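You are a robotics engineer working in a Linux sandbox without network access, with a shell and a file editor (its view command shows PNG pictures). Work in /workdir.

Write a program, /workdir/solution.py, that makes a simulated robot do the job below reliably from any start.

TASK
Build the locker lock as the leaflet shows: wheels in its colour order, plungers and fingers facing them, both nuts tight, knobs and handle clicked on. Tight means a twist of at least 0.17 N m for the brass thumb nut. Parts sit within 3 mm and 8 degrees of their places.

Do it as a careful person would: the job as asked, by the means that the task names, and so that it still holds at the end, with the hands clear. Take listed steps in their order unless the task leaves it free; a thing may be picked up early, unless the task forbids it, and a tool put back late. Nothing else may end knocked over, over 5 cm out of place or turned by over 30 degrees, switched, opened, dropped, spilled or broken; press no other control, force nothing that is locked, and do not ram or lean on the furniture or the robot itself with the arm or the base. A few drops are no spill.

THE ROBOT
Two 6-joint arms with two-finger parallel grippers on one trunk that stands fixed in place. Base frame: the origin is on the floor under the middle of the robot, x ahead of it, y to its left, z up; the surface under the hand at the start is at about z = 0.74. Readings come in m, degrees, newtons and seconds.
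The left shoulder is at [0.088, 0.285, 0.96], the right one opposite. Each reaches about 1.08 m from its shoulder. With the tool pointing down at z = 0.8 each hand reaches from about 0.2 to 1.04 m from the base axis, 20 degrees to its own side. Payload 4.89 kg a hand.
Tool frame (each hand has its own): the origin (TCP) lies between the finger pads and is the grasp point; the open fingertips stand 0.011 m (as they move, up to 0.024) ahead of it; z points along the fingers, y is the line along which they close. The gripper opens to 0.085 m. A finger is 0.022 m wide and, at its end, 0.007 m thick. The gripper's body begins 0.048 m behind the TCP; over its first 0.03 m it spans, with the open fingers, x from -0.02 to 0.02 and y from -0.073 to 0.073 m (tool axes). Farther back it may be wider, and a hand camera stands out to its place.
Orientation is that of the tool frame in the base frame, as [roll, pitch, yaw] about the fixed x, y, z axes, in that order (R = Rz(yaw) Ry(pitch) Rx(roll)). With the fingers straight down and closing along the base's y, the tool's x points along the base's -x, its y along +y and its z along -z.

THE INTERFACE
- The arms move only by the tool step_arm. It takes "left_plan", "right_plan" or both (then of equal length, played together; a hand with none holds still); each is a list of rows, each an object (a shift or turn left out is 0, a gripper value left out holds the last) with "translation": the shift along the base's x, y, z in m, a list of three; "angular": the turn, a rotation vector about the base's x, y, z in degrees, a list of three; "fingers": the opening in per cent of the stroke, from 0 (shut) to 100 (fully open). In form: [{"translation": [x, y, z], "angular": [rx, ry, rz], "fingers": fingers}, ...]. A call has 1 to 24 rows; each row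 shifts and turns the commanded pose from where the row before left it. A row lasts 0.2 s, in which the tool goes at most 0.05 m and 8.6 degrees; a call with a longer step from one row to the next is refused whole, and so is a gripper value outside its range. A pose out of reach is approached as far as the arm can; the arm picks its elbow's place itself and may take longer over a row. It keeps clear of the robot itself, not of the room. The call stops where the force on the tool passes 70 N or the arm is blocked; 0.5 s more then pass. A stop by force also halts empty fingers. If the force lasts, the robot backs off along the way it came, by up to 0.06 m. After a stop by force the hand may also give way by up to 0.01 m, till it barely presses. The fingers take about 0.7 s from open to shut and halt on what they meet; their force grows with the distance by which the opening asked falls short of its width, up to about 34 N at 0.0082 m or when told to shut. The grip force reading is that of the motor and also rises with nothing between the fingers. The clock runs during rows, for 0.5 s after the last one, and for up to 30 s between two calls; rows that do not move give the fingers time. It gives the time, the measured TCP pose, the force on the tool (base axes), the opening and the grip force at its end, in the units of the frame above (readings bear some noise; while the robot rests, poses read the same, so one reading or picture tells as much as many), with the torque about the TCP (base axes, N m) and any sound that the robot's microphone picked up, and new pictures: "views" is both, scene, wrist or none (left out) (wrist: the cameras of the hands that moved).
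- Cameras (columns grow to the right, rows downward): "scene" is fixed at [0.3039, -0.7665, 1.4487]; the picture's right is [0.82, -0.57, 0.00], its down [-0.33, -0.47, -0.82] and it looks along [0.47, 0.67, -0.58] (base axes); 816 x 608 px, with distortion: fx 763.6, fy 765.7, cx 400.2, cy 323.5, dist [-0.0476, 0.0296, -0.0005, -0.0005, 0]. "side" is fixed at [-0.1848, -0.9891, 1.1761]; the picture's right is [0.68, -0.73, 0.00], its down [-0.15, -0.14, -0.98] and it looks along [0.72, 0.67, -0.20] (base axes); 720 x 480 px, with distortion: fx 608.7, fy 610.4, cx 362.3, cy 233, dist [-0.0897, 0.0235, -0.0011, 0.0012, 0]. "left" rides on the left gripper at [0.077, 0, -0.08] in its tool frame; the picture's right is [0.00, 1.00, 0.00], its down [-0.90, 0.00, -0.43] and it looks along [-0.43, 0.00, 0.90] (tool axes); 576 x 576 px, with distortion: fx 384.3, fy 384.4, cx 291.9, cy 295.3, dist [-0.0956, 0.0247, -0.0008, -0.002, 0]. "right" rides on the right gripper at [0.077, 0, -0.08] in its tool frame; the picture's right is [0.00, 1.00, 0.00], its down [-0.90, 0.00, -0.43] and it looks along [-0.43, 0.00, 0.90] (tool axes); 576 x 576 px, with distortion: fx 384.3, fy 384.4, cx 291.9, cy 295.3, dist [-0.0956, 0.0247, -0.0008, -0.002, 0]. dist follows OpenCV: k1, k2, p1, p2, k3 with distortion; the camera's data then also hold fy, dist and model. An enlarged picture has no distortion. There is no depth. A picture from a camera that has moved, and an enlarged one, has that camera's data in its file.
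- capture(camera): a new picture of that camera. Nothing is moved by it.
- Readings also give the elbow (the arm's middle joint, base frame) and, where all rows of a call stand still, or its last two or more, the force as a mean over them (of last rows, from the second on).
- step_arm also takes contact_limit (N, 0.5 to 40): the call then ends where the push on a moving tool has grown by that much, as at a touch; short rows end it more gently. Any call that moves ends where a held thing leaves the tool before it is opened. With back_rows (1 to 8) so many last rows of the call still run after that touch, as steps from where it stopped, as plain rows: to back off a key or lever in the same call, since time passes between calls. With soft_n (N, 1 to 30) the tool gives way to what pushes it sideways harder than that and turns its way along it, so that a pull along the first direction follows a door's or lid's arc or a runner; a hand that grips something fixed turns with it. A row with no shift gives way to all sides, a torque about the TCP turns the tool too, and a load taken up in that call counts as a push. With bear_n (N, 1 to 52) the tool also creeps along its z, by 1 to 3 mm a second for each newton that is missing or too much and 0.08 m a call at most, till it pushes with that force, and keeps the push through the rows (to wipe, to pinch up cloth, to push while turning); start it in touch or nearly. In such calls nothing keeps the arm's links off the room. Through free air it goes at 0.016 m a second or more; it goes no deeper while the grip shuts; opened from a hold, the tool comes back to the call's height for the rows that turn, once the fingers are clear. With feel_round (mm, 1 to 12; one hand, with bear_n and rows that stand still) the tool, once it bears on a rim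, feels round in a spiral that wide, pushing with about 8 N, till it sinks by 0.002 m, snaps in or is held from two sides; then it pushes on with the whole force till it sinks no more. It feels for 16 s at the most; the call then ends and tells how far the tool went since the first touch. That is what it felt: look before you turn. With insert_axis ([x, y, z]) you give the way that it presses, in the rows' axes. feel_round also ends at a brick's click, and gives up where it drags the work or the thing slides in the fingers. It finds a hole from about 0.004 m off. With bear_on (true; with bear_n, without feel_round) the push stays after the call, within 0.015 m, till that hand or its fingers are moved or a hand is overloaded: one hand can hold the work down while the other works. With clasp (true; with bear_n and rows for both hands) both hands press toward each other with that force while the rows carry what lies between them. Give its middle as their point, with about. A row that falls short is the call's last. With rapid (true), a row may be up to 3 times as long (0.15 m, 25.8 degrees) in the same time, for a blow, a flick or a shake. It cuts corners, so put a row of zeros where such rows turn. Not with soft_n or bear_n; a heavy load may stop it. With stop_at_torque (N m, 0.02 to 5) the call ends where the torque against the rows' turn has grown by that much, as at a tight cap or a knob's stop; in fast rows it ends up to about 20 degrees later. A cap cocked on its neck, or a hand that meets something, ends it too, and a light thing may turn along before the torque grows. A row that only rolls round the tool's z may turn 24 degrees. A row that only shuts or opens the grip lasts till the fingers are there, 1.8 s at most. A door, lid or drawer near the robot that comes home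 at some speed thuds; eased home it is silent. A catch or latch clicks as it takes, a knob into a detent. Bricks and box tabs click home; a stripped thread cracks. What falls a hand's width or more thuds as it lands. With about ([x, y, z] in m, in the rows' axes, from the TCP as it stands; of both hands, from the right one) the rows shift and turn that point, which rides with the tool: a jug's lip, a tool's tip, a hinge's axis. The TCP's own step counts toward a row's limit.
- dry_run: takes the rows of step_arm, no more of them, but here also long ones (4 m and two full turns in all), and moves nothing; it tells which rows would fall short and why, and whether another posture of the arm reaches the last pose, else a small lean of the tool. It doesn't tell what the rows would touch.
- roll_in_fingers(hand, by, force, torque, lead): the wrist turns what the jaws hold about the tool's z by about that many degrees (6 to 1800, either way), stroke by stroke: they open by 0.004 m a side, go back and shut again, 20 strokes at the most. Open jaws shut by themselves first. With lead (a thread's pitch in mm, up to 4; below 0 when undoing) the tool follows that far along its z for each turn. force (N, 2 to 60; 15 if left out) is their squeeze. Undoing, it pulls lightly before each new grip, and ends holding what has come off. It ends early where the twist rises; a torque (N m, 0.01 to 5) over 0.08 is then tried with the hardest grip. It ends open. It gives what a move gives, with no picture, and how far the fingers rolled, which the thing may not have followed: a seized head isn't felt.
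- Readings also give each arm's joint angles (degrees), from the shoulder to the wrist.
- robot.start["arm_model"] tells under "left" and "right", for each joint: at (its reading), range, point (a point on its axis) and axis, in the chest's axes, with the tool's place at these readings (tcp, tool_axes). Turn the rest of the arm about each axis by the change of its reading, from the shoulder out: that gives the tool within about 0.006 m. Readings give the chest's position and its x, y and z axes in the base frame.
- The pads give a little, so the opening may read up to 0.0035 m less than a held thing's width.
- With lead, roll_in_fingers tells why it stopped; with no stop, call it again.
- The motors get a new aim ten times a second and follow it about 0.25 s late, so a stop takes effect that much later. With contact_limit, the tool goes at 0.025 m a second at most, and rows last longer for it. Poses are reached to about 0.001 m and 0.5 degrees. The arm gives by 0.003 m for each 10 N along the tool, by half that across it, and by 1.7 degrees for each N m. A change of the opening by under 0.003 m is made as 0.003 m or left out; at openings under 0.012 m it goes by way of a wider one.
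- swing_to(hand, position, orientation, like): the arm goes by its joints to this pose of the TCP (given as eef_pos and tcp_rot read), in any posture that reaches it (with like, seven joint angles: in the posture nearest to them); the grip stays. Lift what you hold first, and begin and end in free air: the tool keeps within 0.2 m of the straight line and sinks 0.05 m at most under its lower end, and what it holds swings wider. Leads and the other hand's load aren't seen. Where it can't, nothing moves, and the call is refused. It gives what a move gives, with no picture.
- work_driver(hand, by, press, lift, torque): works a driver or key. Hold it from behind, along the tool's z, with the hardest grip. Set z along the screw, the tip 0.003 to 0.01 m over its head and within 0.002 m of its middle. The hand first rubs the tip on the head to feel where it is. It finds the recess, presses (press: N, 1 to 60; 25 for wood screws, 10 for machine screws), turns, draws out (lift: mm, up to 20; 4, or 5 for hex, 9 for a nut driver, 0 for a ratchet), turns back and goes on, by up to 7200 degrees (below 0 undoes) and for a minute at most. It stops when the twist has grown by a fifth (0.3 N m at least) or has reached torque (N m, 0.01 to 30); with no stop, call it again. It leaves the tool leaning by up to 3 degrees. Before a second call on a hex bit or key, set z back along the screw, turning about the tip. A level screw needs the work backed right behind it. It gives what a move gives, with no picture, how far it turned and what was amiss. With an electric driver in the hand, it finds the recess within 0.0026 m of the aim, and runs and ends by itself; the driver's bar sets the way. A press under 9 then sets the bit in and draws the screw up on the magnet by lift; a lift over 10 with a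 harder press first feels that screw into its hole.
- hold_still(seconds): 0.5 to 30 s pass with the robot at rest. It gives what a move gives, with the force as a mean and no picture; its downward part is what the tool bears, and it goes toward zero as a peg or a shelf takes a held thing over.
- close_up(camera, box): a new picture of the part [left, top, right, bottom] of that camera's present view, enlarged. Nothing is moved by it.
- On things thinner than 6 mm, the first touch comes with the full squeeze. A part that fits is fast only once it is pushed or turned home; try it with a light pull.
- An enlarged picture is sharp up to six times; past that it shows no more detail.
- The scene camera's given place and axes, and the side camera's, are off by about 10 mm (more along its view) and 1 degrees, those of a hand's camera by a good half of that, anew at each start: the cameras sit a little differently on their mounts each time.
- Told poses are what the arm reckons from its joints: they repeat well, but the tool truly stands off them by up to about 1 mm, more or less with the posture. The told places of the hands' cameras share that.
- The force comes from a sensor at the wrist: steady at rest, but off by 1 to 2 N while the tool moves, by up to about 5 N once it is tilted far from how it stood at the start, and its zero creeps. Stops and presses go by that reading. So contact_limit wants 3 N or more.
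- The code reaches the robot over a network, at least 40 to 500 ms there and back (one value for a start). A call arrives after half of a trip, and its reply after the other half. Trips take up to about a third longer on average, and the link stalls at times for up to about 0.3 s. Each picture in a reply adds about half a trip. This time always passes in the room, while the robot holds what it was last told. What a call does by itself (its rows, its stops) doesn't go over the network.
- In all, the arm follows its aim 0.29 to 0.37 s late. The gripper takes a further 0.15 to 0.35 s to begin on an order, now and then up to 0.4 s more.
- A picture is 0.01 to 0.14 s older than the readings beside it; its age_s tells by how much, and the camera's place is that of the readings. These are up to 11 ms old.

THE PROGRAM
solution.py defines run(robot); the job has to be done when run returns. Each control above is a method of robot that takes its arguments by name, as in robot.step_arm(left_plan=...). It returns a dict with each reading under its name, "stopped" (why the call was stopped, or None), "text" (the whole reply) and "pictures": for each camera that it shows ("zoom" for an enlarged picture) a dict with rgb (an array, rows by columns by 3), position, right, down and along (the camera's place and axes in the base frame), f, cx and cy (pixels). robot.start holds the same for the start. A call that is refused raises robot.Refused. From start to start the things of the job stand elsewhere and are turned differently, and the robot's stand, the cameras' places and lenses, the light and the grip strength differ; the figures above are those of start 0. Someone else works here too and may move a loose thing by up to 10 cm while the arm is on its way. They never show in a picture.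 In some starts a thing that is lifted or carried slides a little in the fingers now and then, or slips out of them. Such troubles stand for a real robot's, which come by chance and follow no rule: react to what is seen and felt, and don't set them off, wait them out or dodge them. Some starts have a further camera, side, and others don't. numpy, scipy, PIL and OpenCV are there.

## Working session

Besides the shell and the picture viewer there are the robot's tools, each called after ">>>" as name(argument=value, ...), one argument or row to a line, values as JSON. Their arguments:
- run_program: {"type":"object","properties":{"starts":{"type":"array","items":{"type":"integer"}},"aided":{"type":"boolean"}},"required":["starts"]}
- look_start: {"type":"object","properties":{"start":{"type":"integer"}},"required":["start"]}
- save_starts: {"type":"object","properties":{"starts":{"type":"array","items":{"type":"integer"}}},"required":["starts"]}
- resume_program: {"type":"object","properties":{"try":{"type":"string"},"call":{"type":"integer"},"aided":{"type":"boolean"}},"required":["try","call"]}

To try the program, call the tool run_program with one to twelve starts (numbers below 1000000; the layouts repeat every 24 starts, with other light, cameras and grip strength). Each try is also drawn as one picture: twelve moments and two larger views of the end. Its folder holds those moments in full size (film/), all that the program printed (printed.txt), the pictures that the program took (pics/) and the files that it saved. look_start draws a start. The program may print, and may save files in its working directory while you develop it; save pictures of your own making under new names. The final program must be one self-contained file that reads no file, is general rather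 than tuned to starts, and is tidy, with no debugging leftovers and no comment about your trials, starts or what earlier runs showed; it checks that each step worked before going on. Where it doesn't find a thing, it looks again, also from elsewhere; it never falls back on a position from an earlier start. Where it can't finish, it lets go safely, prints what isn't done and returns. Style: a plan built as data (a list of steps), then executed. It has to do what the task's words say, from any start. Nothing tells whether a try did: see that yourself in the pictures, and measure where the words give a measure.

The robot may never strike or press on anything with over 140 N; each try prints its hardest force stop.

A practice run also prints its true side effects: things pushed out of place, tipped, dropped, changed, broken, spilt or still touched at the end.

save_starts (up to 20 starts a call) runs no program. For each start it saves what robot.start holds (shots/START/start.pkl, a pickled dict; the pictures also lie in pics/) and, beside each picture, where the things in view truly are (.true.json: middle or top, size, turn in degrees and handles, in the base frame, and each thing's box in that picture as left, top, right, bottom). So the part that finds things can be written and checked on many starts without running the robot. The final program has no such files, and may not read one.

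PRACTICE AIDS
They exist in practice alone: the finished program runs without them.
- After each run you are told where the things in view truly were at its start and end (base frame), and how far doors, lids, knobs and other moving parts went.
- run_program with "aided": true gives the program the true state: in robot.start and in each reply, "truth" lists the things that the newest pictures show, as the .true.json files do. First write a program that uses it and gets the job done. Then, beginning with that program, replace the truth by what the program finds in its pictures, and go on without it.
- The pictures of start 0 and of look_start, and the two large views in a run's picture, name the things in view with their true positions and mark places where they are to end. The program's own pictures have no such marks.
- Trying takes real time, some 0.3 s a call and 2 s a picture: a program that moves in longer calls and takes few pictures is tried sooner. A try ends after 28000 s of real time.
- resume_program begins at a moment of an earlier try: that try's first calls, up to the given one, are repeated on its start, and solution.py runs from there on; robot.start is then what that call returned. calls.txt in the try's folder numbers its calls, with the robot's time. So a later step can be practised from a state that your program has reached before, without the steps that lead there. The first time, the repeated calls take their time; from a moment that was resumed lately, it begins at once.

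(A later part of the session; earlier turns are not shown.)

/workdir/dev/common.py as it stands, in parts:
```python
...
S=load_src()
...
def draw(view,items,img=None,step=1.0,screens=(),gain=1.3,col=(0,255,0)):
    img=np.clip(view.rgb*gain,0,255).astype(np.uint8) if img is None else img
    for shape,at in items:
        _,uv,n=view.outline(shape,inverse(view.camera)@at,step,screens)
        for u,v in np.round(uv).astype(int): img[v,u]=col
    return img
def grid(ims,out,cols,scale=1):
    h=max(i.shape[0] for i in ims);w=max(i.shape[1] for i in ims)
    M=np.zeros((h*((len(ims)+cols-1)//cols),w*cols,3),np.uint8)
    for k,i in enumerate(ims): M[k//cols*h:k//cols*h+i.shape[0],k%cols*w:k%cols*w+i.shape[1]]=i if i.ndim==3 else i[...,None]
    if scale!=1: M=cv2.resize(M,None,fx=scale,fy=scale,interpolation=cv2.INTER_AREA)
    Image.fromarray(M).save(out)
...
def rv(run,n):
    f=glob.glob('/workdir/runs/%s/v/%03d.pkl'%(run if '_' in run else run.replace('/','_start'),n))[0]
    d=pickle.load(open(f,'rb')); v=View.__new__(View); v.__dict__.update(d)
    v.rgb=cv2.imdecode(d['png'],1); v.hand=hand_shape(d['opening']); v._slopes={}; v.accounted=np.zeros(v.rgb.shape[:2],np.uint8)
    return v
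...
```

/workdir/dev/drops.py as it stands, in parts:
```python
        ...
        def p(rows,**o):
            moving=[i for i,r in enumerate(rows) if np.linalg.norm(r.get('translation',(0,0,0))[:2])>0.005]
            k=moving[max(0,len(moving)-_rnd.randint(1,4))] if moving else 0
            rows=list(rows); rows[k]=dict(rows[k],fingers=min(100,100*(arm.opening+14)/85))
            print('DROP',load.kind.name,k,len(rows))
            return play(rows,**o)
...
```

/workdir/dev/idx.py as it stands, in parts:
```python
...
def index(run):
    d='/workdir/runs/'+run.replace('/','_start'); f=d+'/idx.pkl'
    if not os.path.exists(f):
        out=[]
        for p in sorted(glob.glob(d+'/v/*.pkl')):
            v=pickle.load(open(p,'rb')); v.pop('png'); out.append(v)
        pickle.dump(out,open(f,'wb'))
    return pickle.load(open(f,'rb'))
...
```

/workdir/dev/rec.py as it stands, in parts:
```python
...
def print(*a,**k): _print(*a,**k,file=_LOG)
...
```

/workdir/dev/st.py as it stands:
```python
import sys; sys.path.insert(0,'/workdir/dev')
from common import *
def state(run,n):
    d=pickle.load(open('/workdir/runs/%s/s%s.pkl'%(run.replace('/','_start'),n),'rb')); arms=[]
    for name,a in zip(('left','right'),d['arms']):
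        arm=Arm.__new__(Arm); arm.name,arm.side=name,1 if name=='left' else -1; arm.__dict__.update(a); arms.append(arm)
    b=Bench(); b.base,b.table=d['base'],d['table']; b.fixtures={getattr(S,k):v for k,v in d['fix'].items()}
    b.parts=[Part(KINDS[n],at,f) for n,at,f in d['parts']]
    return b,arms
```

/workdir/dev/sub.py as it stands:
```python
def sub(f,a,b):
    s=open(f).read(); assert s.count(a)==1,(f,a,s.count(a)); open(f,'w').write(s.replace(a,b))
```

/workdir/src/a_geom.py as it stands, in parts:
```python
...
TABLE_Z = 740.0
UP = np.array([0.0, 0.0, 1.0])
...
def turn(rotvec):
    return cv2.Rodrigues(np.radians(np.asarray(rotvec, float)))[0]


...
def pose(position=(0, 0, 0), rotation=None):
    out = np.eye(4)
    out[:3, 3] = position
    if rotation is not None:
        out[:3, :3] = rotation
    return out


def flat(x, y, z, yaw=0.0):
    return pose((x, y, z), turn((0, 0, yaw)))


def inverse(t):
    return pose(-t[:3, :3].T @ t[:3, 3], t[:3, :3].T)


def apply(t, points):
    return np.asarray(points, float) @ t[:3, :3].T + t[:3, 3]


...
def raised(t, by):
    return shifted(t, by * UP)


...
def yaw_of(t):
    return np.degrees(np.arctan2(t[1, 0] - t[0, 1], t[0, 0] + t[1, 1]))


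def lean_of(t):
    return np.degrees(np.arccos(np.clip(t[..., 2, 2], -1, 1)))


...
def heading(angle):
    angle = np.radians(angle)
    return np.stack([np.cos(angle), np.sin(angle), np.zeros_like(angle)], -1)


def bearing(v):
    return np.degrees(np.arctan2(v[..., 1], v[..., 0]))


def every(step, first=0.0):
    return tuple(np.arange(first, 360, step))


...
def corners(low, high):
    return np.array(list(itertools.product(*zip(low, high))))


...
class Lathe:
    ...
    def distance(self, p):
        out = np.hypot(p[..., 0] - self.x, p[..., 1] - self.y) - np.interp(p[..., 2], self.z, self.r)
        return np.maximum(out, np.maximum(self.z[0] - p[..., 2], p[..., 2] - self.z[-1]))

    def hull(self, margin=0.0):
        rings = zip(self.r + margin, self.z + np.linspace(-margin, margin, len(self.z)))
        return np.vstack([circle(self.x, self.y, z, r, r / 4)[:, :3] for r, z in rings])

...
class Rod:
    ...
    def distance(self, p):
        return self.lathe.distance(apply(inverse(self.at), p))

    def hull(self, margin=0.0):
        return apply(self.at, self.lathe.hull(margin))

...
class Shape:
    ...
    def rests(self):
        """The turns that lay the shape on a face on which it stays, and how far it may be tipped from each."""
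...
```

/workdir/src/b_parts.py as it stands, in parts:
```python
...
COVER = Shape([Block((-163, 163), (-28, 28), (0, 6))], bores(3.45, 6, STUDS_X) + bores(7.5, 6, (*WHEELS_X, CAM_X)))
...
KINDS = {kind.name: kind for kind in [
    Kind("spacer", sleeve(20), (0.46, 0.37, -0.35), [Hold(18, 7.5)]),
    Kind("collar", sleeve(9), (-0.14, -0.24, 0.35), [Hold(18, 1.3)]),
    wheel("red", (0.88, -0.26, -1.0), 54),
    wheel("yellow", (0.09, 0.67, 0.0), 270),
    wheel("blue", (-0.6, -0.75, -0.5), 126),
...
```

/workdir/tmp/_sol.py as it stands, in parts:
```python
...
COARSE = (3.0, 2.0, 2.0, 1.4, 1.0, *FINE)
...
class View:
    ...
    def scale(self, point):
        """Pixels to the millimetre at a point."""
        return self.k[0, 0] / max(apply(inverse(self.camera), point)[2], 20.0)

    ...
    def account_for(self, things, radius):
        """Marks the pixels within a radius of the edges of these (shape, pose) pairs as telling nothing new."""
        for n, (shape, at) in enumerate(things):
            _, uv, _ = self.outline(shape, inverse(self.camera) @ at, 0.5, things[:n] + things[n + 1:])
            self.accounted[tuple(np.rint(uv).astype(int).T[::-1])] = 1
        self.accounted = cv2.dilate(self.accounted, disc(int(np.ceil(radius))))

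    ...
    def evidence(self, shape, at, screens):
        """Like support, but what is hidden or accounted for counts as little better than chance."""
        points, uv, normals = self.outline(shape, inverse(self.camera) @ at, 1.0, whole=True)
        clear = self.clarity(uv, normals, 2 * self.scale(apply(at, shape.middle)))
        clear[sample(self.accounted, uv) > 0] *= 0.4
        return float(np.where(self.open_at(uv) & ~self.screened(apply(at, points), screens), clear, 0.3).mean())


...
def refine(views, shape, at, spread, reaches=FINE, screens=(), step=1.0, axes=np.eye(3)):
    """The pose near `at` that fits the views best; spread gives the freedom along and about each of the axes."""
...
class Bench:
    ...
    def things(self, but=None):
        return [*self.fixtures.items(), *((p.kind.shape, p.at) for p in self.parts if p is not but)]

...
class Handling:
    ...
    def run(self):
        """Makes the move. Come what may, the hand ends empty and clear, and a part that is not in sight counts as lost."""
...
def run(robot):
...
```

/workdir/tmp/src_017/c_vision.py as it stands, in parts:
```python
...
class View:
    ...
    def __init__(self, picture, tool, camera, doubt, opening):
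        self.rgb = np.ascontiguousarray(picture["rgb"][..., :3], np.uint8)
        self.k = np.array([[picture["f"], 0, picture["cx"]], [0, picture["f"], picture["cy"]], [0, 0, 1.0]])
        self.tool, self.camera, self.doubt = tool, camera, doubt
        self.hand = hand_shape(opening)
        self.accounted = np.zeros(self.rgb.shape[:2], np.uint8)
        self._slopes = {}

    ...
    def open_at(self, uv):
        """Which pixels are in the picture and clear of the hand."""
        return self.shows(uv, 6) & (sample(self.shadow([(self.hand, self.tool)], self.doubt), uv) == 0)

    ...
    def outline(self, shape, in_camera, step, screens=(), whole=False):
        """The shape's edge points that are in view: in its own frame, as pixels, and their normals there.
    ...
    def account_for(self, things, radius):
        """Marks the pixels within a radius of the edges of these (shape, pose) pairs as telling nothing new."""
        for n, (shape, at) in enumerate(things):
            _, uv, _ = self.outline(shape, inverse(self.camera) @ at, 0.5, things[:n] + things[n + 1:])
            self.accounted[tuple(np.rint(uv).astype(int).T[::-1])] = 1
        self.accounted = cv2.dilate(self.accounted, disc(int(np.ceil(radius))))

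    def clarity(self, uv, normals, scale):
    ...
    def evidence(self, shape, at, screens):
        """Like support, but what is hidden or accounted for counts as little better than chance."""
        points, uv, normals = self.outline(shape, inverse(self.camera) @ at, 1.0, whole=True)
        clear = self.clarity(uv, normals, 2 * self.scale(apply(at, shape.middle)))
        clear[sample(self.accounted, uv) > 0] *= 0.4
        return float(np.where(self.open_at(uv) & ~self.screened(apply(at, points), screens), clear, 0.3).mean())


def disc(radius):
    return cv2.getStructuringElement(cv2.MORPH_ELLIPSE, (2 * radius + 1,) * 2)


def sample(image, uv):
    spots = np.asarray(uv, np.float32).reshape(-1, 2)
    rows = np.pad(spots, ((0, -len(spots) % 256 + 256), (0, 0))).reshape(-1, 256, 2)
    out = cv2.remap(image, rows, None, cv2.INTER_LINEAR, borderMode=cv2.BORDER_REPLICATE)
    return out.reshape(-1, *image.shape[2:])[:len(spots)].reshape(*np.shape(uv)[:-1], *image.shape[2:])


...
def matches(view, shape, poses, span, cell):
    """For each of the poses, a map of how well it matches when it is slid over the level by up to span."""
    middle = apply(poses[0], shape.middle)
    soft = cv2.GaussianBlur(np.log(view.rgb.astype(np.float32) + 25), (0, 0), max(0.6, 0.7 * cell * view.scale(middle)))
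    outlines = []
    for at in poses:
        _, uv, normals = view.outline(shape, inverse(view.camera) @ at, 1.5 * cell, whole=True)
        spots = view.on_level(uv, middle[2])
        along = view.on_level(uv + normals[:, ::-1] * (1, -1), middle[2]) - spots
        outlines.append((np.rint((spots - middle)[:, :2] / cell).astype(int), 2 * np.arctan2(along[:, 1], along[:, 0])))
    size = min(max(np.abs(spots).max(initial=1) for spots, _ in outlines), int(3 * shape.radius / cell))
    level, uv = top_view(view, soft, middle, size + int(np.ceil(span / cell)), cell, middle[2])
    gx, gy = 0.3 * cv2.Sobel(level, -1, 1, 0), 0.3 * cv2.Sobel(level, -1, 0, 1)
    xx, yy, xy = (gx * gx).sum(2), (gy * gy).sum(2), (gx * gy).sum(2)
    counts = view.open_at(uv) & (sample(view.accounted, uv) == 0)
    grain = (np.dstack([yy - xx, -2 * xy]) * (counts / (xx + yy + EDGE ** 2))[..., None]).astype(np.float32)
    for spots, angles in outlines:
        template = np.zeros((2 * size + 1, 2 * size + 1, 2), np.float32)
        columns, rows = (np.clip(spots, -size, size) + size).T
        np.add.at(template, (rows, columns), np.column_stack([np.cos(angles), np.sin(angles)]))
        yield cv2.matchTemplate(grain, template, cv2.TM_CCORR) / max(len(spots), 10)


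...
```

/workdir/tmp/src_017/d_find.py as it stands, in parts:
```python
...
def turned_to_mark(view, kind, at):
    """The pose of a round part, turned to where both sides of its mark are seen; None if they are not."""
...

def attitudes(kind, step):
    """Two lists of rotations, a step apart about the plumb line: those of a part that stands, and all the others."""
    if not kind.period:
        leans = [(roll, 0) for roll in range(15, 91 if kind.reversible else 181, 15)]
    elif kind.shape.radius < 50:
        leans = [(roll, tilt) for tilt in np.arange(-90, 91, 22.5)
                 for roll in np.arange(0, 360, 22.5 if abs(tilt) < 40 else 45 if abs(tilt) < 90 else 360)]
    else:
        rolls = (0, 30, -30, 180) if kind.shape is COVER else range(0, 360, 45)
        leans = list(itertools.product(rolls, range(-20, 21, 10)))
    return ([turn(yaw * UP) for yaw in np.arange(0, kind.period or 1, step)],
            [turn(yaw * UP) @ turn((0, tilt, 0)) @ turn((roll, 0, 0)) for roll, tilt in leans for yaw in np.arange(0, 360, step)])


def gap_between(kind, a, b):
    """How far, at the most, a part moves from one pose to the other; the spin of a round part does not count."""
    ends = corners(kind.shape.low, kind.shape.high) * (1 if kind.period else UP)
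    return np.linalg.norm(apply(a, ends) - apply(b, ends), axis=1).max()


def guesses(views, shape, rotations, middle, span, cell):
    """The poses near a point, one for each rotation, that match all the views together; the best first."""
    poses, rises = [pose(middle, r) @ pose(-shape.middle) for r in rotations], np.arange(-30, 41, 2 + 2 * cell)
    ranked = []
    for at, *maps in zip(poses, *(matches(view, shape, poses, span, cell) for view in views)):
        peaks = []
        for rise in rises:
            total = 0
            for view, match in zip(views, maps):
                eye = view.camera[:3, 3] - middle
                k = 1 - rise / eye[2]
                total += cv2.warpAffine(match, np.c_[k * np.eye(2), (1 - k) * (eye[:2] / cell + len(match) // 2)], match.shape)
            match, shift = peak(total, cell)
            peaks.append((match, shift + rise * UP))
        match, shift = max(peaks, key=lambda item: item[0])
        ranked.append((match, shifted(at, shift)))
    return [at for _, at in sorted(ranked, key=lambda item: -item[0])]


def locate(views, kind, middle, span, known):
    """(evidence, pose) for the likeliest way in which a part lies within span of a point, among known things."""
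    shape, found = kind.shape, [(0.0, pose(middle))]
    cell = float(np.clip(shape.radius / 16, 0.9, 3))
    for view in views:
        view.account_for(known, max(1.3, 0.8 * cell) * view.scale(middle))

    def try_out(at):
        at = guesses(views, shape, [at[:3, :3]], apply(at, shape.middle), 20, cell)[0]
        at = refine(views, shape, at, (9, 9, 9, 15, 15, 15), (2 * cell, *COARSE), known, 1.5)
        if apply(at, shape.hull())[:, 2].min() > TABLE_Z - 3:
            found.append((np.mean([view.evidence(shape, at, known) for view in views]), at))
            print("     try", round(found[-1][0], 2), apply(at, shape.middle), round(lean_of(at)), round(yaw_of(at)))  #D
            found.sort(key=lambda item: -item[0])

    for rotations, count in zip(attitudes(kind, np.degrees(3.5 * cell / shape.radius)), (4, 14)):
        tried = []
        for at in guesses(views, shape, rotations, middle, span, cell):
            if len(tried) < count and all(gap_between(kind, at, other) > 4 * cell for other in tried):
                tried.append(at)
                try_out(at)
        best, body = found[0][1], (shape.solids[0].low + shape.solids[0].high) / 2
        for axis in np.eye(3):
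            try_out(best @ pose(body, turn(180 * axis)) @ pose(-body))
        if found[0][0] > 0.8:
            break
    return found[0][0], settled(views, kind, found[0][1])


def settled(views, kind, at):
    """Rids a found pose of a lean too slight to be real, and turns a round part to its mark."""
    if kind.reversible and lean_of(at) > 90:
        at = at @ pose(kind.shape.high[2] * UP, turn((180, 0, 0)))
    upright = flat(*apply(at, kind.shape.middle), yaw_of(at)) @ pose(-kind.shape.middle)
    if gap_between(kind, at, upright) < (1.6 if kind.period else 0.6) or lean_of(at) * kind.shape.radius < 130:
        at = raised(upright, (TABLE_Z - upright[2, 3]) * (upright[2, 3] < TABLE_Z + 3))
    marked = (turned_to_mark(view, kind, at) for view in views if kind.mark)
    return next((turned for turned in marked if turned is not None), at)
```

View /workdir/tmp/m1.png

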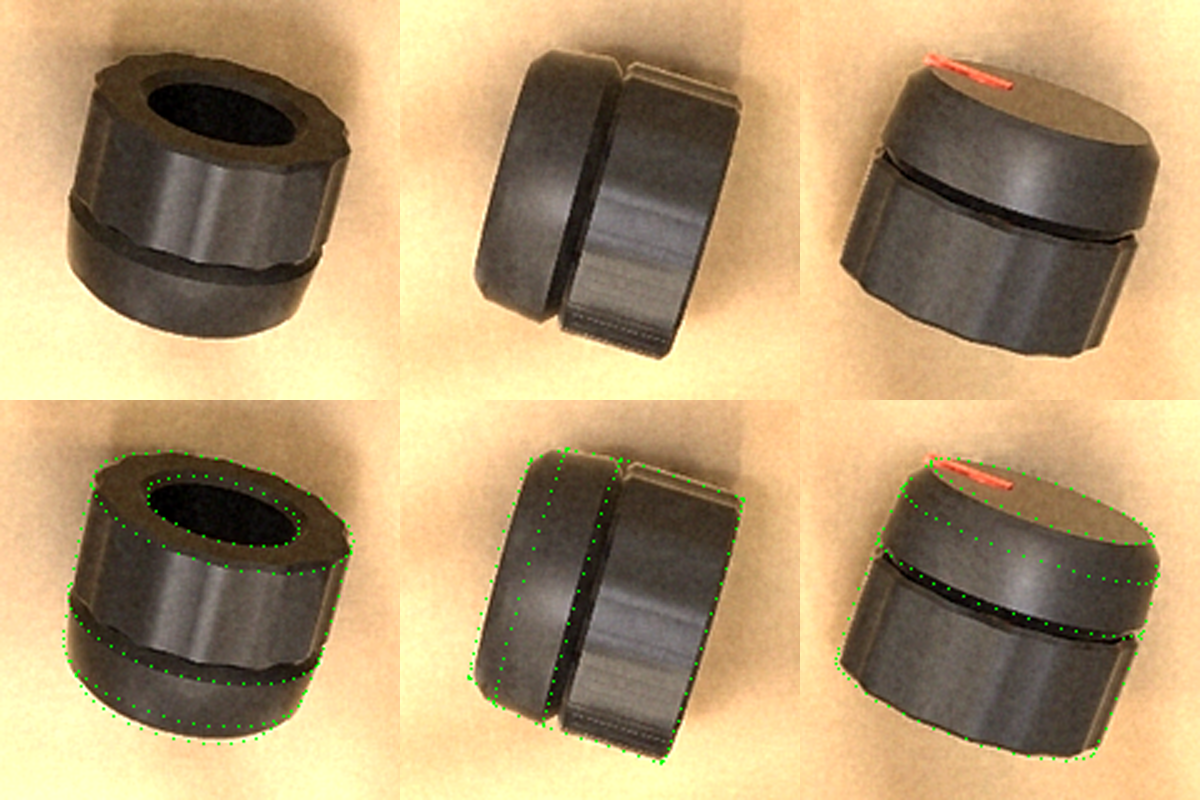

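```bash
cd /workdir; cat > tmp/e2.py <<'E'
import sys,re; sys.path.insert(0,'dev')
from sub import sub
s=open('src/d_find.py').read()
a=s.index('def attitudes('); b=s.index('def gap_between(')
s=s[:a]+'''def resting_turns(kind):
    """The different ways in which a part may lie on a level."""
    turns = []
    for rest in sorted(kind.shape.rests()[0], key=lean_of):
        if all(gap_between(kind, rest, other, spun=True) > 3 for other in turns) and not (kind.reversible and lean_of(rest) > 95):
            turns.append(rest)
    return [rest[:3, :3] for rest in turns]


def leaning_turns(kind):
    """A spread of the ways in which a part may lean on something."""
    if not kind.period:
        leans = [(roll, 0) for roll in range(15, 91 if kind.reversible else 181, 15)]
    elif kind.shape.radius < 50:
        leans = [(roll, tilt) for tilt in np.arange(-90, 91, 22.5)
                 for roll in np.arange(0, 360, 22.5 if abs(tilt) < 40 else 45 if abs(tilt) < 90 else 360)]
    else:
        leans = itertools.product((0, 30, -30, 180) if kind.shape is COVER else every(45), range(-20, 21, 10))
    return [turn((0, tilt, 0)) @ turn((roll, 0, 0)) for roll, tilt in leans]


'''+s[b:]
a=s.index('def gap_between('); b=s.index('def guesses(')
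s=s[:a]+'''def gap_between(kind, a, b, spun=False):
    """How far, at the most, a part moves from one pose to the other; with spun, only up or down.

    The spin of a round part about its own axis does not count.
    """
    ends = corners(kind.shape.low, kind.shape.high) * (1 if kind.period else UP)
    return np.linalg.norm((apply(a, ends) - apply(b, ends)) * (UP if spun else 1), axis=1).max()


'''+s[b:]
a=s.index('def locate(')
s=s[:a]+'''def locate(views, kind, middle, span, known):
    """(evidence, pose) for the likeliest way in which a part lies within span of a point, among known things."""
    shape, found = kind.shape, [(0.0, pose(middle))]
    cell = float(np.clip(shape.radius / 16, 0.9, 3))
    spins = [turn(yaw * UP) for yaw in every(np.degrees(3.5 * cell / shape.radius))]
    body = (shape.solids[0].low + shape.solids[0].high) / 2
    for view in views:
        view.account_for(known, max(1.3, 0.5 * cell) * view.scale(middle))

    def try_out(at, leeway):
        at = guesses(views, shape, [at[:3, :3]], apply(at, shape.middle), 20, cell)[0]
        at = refine(views, shape, at, (9, 9, 9, leeway, leeway, 15), (2 * cell, *COARSE), known, 1.5)
        skin = apply(at, shape.skin(3))
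        gap = min(skin[:, 2].min() - TABLE_Z, *(other.distance(apply(inverse(there), skin)).min() for other, there in known))
        doubt = 0.04 * bool(leeway) + 0.08 * np.clip(abs(gap) - 3, 0, 3)
        found.append((np.mean([view.evidence(shape, at, known) for view in views]) - doubt, at))
        print("     try", round(found[-1][0], 2), apply(at, shape.middle), round(lean_of(at)), round(yaw_of(at)), round(gap))  #D
        found.sort(key=lambda item: -item[0])

    def try_best(turns, count, leeway):
        tried = []
        for at in guesses(views, shape, [spin @ t for t in turns for spin in spins], middle, span, cell):
            if len(tried) < count and all(gap_between(kind, at, other) > 4 * cell for other in tried):
                tried.append(at)
                try_out(at, leeway)

    def try_twins(leeway):
        best = found[0][1]
        for rotvec in [(0, 0, 0), (180, 0, 0)] + [(0, 180, 0), (0, 0, 180), (90, 0, 0), (-90, 0, 0)] * bool(kind.period):
            try_out(best @ pose(body, turn(rotvec)) @ pose(-body), leeway)

    for rest in resting_turns(kind):
        try_best([rest], 3, 0)
    try_twins(15)
    if found[0][0] < 0.75:
        try_best(leaning_turns(kind), 12, 15)
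        try_twins(15)
    return found[0][0], settled(views, kind, found[0][1])


def settled(views, kind, at):
    """Rids a found pose of a lean too slight to be real, sets it on the table if it is close, and turns it to its mark."""
    if kind.reversible and lean_of(at) > 90:
        at = at @ pose(kind.shape.high[2] * UP, turn((180, 0, 0)))
    if lean_of(at) * kind.shape.radius < 130:
        at = flat(*apply(at, kind.shape.middle), yaw_of(at)) @ pose(-kind.shape.middle)
    over = apply(at, np.vstack([kind.shape.hull(), (0, 0, 0)]))[:, 2].min() - TABLE_Z
    at = raised(at, -over * (over < 3))
    marked = (turned_to_mark(view, kind, at) for view in views if kind.mark)
    return next((turned for turned in marked if turned is not None), at)
'''
open('src/d_find.py','w').write(s)
E
python3 tmp/e2.py; cat > dev/bl.py <<'E'
# locate benchmark: bl.py ids... ; env V=1 verbose, draws tmp/m1.png when P=1
import sys,time,builtins; sys.path.insert(0,'/workdir/dev')
from st import *
if not os.environ.get('V'): S.print=lambda *a,**k:None
cs=pickle.load(open('/workdir/tmp/cases.pkl','rb')); ims=[]
for i in map(int,sys.argv[1:]):
    c=cs[i]; b,arms=state(c['run'],c['state']); k=KINDS[c['kind']]
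    b.parts=[p for p in b.parts if p.fitted or p.kind is not k]
    V=[rv(c['run'],n) for n in c['views']]; t0=time.time()
    e,at=locate(V,k,c['spot'],c['span'],b.things()); mid=apply(at,k.shape.middle)
    ts=[t for t in c['truth'] if 'centre' in t]
    t=min(ts,key=lambda t:np.linalg.norm(1000*np.array(t['centre'])-mid)) if ts else dict(centre=[0,0,0],tilt=None)
    print(i,c['run'],c['kind'],c['span'],'was %.2f/%d now %.2f'%(c['ev'],c['lean'],e),mid.round(),'err %.1f'%np.linalg.norm(1000*np.array(t['centre'])-mid),'lean',round(lean_of(at)),t['tilt'],'%.0fs'%(time.time()-t0),flush=True)
    ims+=[draw(v,[(k.shape,at)]) for v in V]
if os.environ.get('P'): grid(ims,'/workdir/tmp/m1.png',3,0.7)
E
export OMP_NUM_THREADS=1; python3 - <<'E'
import pickle
cs=pickle.load(open('/workdir/tmp/cases.pkl','rb'))
print([(i,c['kind'],round(c['ev'],2),round(c['lean'])) for i,c in enumerate(cs) if c['kind'] in('knob','nut','handle') and c['ev']>0.45 and not 135<i<218])
print([(i,c['kind'],round(c['ev'],2)) for i,c in enumerate(cs) if 0.42<c['ev']<0.7 and not c['run'].endswith(('16','18','20'))])
E
(timeout 550 python3 dev/bl.py 32 37 223 224 230 231 246 267 278 285 296 298 97 > tmp/o1.txt &  timeout 550 python3 dev/bl.py 322 323 329 336 320 321 49 59 3 2 > tmp/o2.txt; wait); cat tmp/o1.txt tmp/o2.txt
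```

```text
[(4, 'nut', 0.97, 0), (14, 'handle', 0.73, 0), (15, 'handle', 0.72, 0), (16, 'handle', 0.73, 0), (17, 'handle', 0.76, 42), (27, 'nut', 0.95, 0), (28, 'nut', 0.89, 90), (29, 'nut', 0.88, 89), (30, 'nut', 0.89, 90), (31, 'nut', 0.96, 0), (32, 'knob', 0.63, 132), (33, 'knob', 0.64, 132), (34, 'knob', 0.62, 132), (35, 'knob', 0.64, 131), (36, 'knob', 0.64, 138), (37, 'knob', 0.67, 164), (38, 'knob', 0.92, 0), (73, 'handle', 0.55, 8), (74, 'handle', 0.78, 0), (75, 'handle', 0.77, 0), (76, 'handle', 0.84, 0), (77, 'knob', 0.78, 95), (78, 'knob', 0.94, 0), (123, 'nut', 0.71, 0), (124, 'handle', 0.81, 0), (125, 'knob', 0.91, 0), (128, 'knob', 0.52, 169), (129, 'knob', 0.5, 167), (381, 'nut', 0.98, 0), (391, 'knob', 0.93, 0)]
[(9, 'cover', 0.47), (10, 'cover', 0.49), (32, 'knob', 0.63), (33, 'knob', 0.64), (34, 'knob', 0.62), (35, 'knob', 0.64), (36, 'knob', 0.64), (37, 'knob', 0.67), (39, 'spacer', 0.66), (40, 'spacer', 0.67), (73, 'handle', 0.55), (97, 'click spring', 0.43), (98, 'click spring', 0.61), (292, 'spacer', 0.44)]
32 017_start12 knob 31 was 0.63/131 now 0.76 [710. 217. 753.] err 1.6 lean 90 95 3s
37 017_start12 knob 31 was 0.67/164 now 0.79 [697. 159. 753.] err 1.1 lean 90 90 3s
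223 017_start17 fence 103 was 0.82/179 now 0.87 [845. 555. 751.] err 0.9 lean 90 90 13s
224 017_start17 fence 103 was 0.82/171 now 0.85 [830. 313. 751.] err 0.6 lean 90 90 14s
230 017_start18 collar 58 was 0.48/34 now 0.44 [882.   5. 771.] err 1.8 lean 34 146 8s
231 017_start18 collar 18 was 0.47/34 now 0.43 [883.   5. 772.] err 2.2 lean 34 146 6s
246 017_start18 collar 58 was 0.48/89 now 0.43 [883.   5. 771.] err 1.6 lean 33 146 8s
267 017_start18 collar 18 was 0.46/87 now 0.43 [883.   5. 771.] err 1.8 lean 34 146 6s
278 017_start18 collar 58 was 0.43/85 now 0.31 [829. 205. 749.] err 82.0 lean 90 0 6s
285 017_start18 collar 58 was 0.44/85 now 0.27 [823. 204. 749.] err 83.6 lean 90 0 6s
296 017_start19 click spring 58 was 0.75/89 now 0.75 [861. 148. 771.] err 1.5 lean 90 180 49s
298 017_start19 click spring 26 was 0.84/179 now 0.89 [718. 156. 748.] err 0.3 lean 90 90 10s
97 017_start15 click spring 58 was 0.43/88 now 0.53 [849.   6. 811.] err 1.4 lean 90 0 49s
322 017_start20 fence 58 was 0.62/0 now 0.63 [790.  66. 766.] err 0.9 lean 0 4 42s
323 017_start20 fence 18 was 0.28/168 now 0.21 [775.  67. 767.] err 15.8 lean 0 4 38s
329 017_start20 fence 58 was 0.58/101 now 0.57 [785.  67. 766.] err 5.8 lean 176 4 42s
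336 017_start20 fence 58 was 0.63/179 now 0.67 [787.  66. 767.] err 4.6 lean 80 4 42s
320 017_start20 cam 58 was 0.43/166 now 0.53 [866. -66. 768.] err 31.3 lean 157 22 34s
321 017_start20 cam 18 was 0.79/21 now 0.76 [878. -62. 798.] err 2.2 lean 22 22 10s
49 017_start13 cam 54 was 0.75/100 now 0.72 [ 692. -148.  749.] err 2.3 lean 100 101 34s
59 017_start14 yellow wheel 41 was 0.72/130 now 0.69 [785.  67. 770.] err 1.5 lean 130 130 9s
3 016_start13 fence 103 was 0.90/5 now 0.86 [685.  58. 756.] err 1.3 lean 6 6 14s
2 016_start12 cover 18 was 0.85/1 now 0.87 [963. -64. 759.] err 0.5 lean 0 3 14s
```

```bash
cd /workdir; export OMP_NUM_THREADS=1; (P=1 timeout 550 python3 dev/bl.py 98 40 323 320 > tmp/o1.txt &  timeout 550 python3 dev/bl.py 9 10 128 129 131 292 17 14 73 123 > tmp/o2.txt; wait); cat tmp/o1.txt tmp/o2.txt
```

```text
98 017_start15 click spring 18 was 0.61/0 now 0.62 [849.   6. 811.] err 1.8 lean 0 0 31s
40 017_start13 spacer 18 was 0.67/0 now 0.65 [ 846. -184.  779.] err 1.8 lean 0 0 7s
323 017_start20 fence 18 was 0.28/168 now 0.21 [775.  67. 767.] err 15.8 lean 0 4 39s
320 017_start20 cam 58 was 0.43/166 now 0.53 [866. -66. 768.] err 31.3 lean 157 22 33s
9 016_start3 cover 58 was 0.47/175 now 0.32 [803. 140. 777.] err 94.0 lean 0 0 47s
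10 016_start3 cover 18 was 0.49/167 now 0.50 [763. 133. 768.] err 60.4 lean 90 0 43s
128 017_start16 knob 58 was 0.52/169 now 0.61 [831. 136. 801.] err 349.7 lean 90 0 10s
129 017_start16 knob 18 was 0.50/166 now 0.61 [832. 136. 801.] err 349.7 lean 97 0 8s
131 017_start16 knob 58 was 0.39/167 now 0.30 [852. 178. 792.] err 392.5 lean 10 0 9s
292 017_start19 spacer 58 was 0.44/79 now 0.20 [773. 136. 750.] err 122.1 lean 87 0 6s
17 016_start3 handle 40 was 0.76/42 now 0.72 [720. -25. 758.] err 1045.7 lean 43 None 26s
14 016_start3 handle 40 was 0.73/0 now 0.73 [1025. -332.  754.] err 1315.0 lean 0 None 26s
73 017_start14 handle 40 was 0.55/7 now 0.45 [ 959. -409.  757.] err 1288.8 lean 21 None 25s
123 017_start16 nut 28 was 0.71/0 now 0.46 [ 843. -184.  746.] err 1140.1 lean 0 None 5s
```

View /workdir/tmp/m1.png

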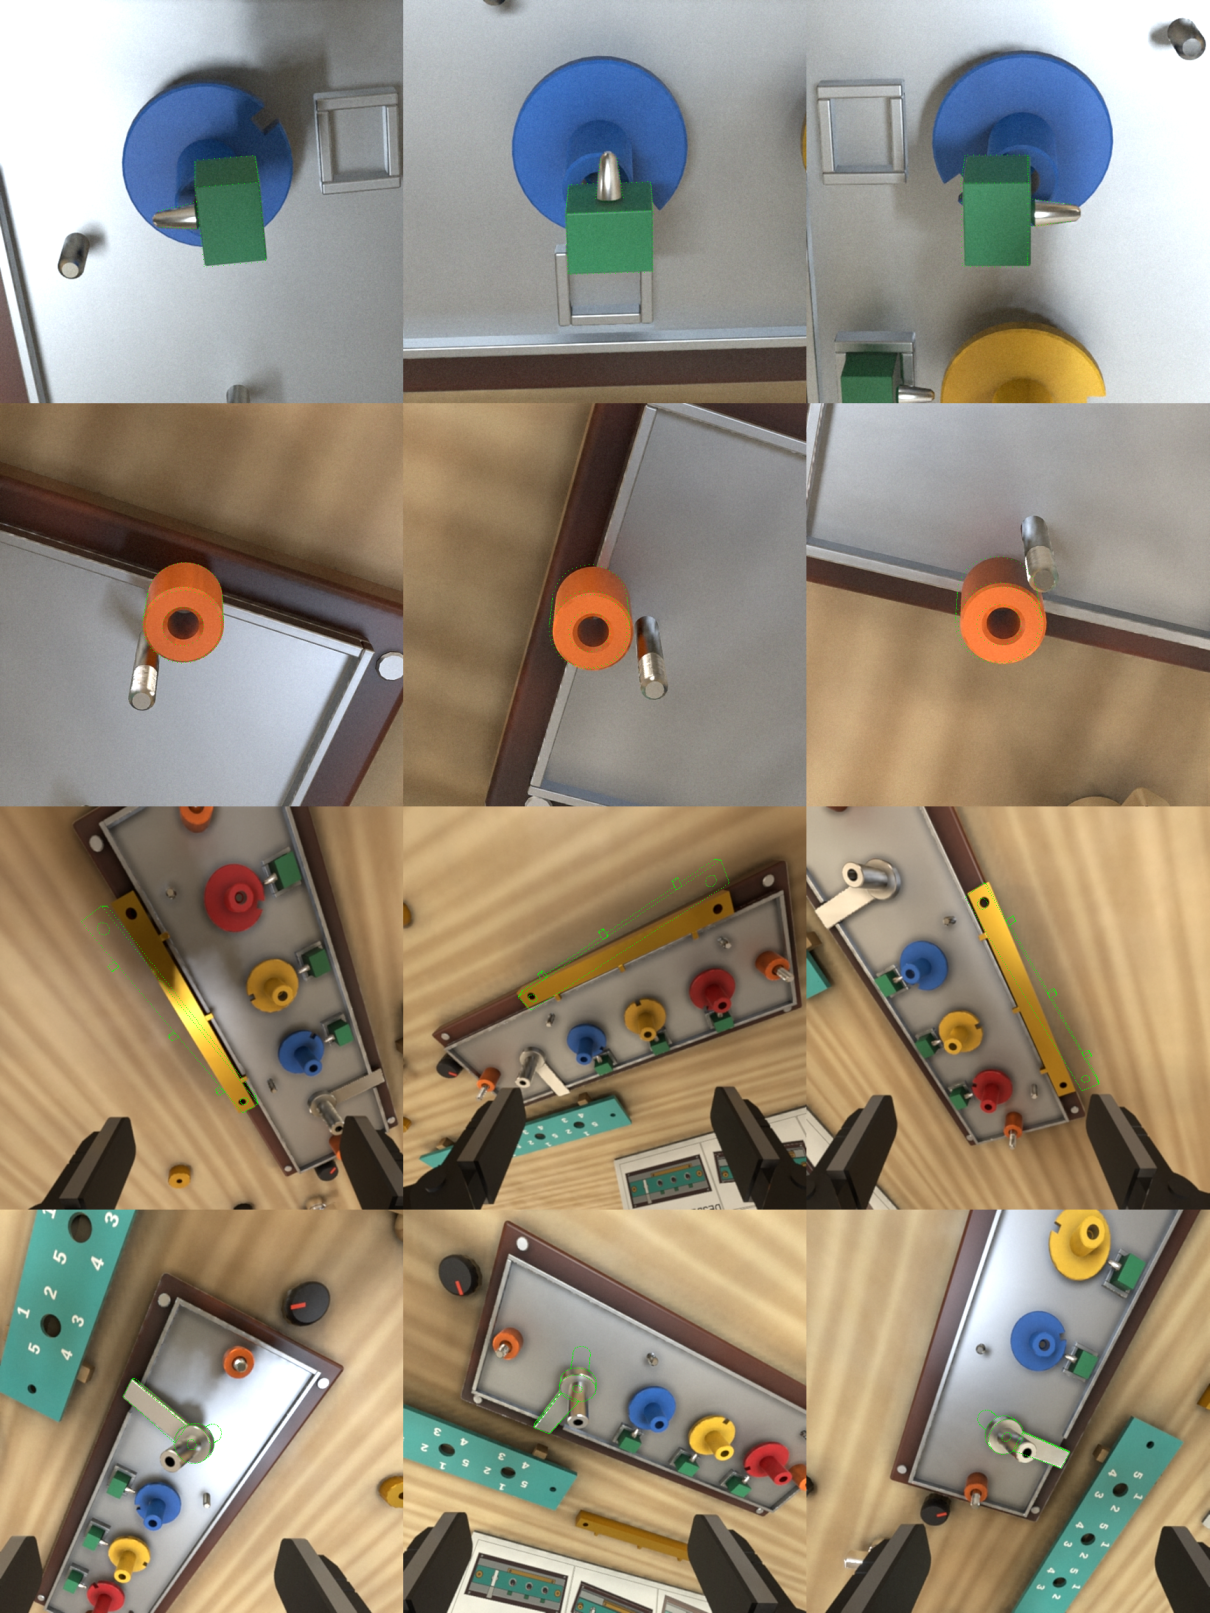

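```bash
cd /workdir; cat > tmp/e3.py <<'E'
import sys,re; sys.path.insert(0,'dev')
from sub import sub
f='src/c_vision.py'
sub(f,"self.accounted = np.zeros(self.rgb.shape[:2], np.uint8)","self.accounted = np.zeros((*self.rgb.shape[:2], 2), np.float32)")
sub(f,'''        """Marks the pixels within a radius of the edges of these (shape, pose) pairs as telling nothing new."""
        for n, (shape, at) in enumerate(things):
            _, uv, _ = self.outline(shape, inverse(self.camera) @ at, 0.5, things[:n] + things[n + 1:])
            self.accounted[tuple(np.rint(uv).astype(int).T[::-1])] = 1
        self.accounted = cv2.dilate(self.accounted, disc(int(np.ceil(radius))))
''','''        """Notes, for the pixels within a radius of the edges of these (shape, pose) pairs, which way those edges run."""
        sums = np.zeros(self.rgb.shape, np.float32)
        for n, (shape, at) in enumerate(things):
            _, uv, normals = self.outline(shape, inverse(self.camera) @ at, 0.5, things[:n] + things[n + 1:])
            sums[tuple(np.rint(uv).astype(int).T[::-1])] = np.column_stack([doubled(normals), np.ones(len(uv))])
        sums = cv2.filter2D(sums, -1, disc(int(np.ceil(radius))))
        self.accounted = sums[..., :2] / np.maximum(sums[..., 2:], 1)
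''')
sub(f,"clear[sample(self.accounted, uv) > 0] *= 0.4","clear[(sample(self.accounted, uv) * doubled(normals)).sum(1) > 0.7] *= 0.4")
sub(f,'''def disc(radius):''','''def doubled(directions):
    """Each direction at twice its angle, so that opposite ones agree."""
    return heading(2 * bearing(directions))[..., :2]


def disc(radius):''')
sub(f,"2 * np.arctan2(along[:, 1], along[:, 0])))","doubled(along)))")
sub(f,"counts = view.open_at(uv) & (sample(view.accounted, uv) == 0)","counts = view.open_at(uv) * (1 - 0.7 * np.linalg.norm(sample(view.accounted, uv), axis=-1))")
sub(f,"for spots, angles in outlines:","for spots, directions in outlines:")
sub(f,"np.column_stack([np.cos(angles), np.sin(angles)]))","directions)")
sub('src/d_find.py',"0.08 * np.clip(abs(gap) - 3, 0, 3)","0.06 * np.clip(abs(gap) - 3, 0, 3)")
sub('dev/common.py',"v.accounted=np.zeros(v.rgb.shape[:2],np.uint8)","v.accounted=np.zeros((*v.rgb.shape[:2],2),np.float32)")
E
python3 tmp/e3.py; export OMP_NUM_THREADS=1; (timeout 560 python3 dev/bl.py 230 231 246 267 278 285 232 233 234 296 98 40 128 129 131 292 123 59 321 320 9 > tmp/o1.txt &  timeout 560 python3 dev/bl.py 322 323 324 326 328 329 330 336 337 > tmp/o2.txt; wait); cat tmp/o1.txt tmp/o2.txt
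```

```text
230 017_start18 collar 58 was 0.48/34 now 0.67 [882.   5. 771.] err 1.8 lean 34 146 6s
231 017_start18 collar 18 was 0.47/34 now 0.62 [883.   5. 772.] err 2.2 lean 34 146 5s
246 017_start18 collar 58 was 0.48/89 now 0.66 [883.   5. 771.] err 1.6 lean 32 146 7s
267 017_start18 collar 18 was 0.46/87 now 0.62 [883.   5. 771.] err 1.8 lean 33 146 5s
278 017_start18 collar 58 was 0.43/85 now 0.34 [851. 130. 765.] err 2.9 lean 19 0 6s
285 017_start18 collar 58 was 0.44/85 now 0.33 [823. 204. 749.] err 83.9 lean 90 0 5s
232 017_start18 collar 58 was 0.39/85 now 0.34 [851.  67. 766.] err 2.6 lean 30 0 6s
233 017_start18 collar 58 was 0.42/88 now 0.29 [ 849. -117.  761.] err 125.5 lean 0 146 5s
234 017_start18 collar 58 was 0.38/77 now 0.36 [839. 208. 764.] err 82.0 lean 77 0 6s
296 017_start19 click spring 58 was 0.75/89 now 0.76 [861. 148. 771.] err 1.5 lean 90 180 10s
98 017_start15 click spring 18 was 0.61/0 now 0.86 [849.   6. 811.] err 1.8 lean 0 0 8s
40 017_start13 spacer 18 was 0.67/0 now 0.80 [ 846. -184.  779.] err 1.8 lean 0 0 2s
128 017_start16 knob 58 was 0.52/169 now 0.65 [832. 136. 801.] err 349.7 lean 97 0 9s
129 017_start16 knob 18 was 0.50/166 now 0.64 [832. 136. 801.] err 349.7 lean 97 0 7s
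131 017_start16 knob 58 was 0.39/167 now 0.31 [852. 179. 790.] err 393.0 lean 0 0 9s
292 017_start19 spacer 58 was 0.44/79 now 0.24 [793. 117. 749.] err 126.5 lean 90 0 6s
123 017_start16 nut 28 was 0.71/0 now 0.55 [ 843. -184.  746.] err 1140.1 lean 0 None 6s
59 017_start14 yellow wheel 41 was 0.72/130 now 0.82 [785.  67. 770.] err 1.5 lean 130 130 3s
321 017_start20 cam 18 was 0.79/21 now 0.79 [878. -62. 798.] err 2.2 lean 22 22 9s
320 017_start20 cam 58 was 0.43/166 now 0.78 [878. -62. 798.] err 2.2 lean 21 22 35s
9 016_start3 cover 58 was 0.47/175 now 0.37 [782. 139. 769.] err 76.6 lean 91 0 49s
322 017_start20 fence 58 was 0.62/0 now 0.69 [790.  66. 766.] err 0.9 lean 0 4 34s
323 017_start20 fence 18 was 0.28/168 now 0.61 [790.  66. 766.] err 1.0 lean 0 4 32s
324 017_start20 fence 58 was 0.47/179 now 0.48 [791. 114. 766.] err 46.6 lean 180 4 35s
326 017_start20 fence 58 was 0.43/167 now 0.44 [788.  -3. 769.] err 69.7 lean 83 4 38s
328 017_start20 fence 58 was 0.32/87 now 0.38 [792. -43. 765.] err 109.9 lean 180 4 44s
329 017_start20 fence 58 was 0.58/101 now 0.67 [790.  66. 766.] err 0.8 lean 0 4 42s
330 017_start20 fence 18 was 0.28/168 now 0.60 [790.  66. 766.] err 1.0 lean 0 4 33s
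336 017_start20 fence 58 was 0.63/179 now 0.72 [790.  67. 766.] err 0.9 lean 0 4 33s
337 017_start20 fence 18 was 0.44/15 now 0.66 [790.  66. 766.] err 1.1 lean 2 4 30s
```

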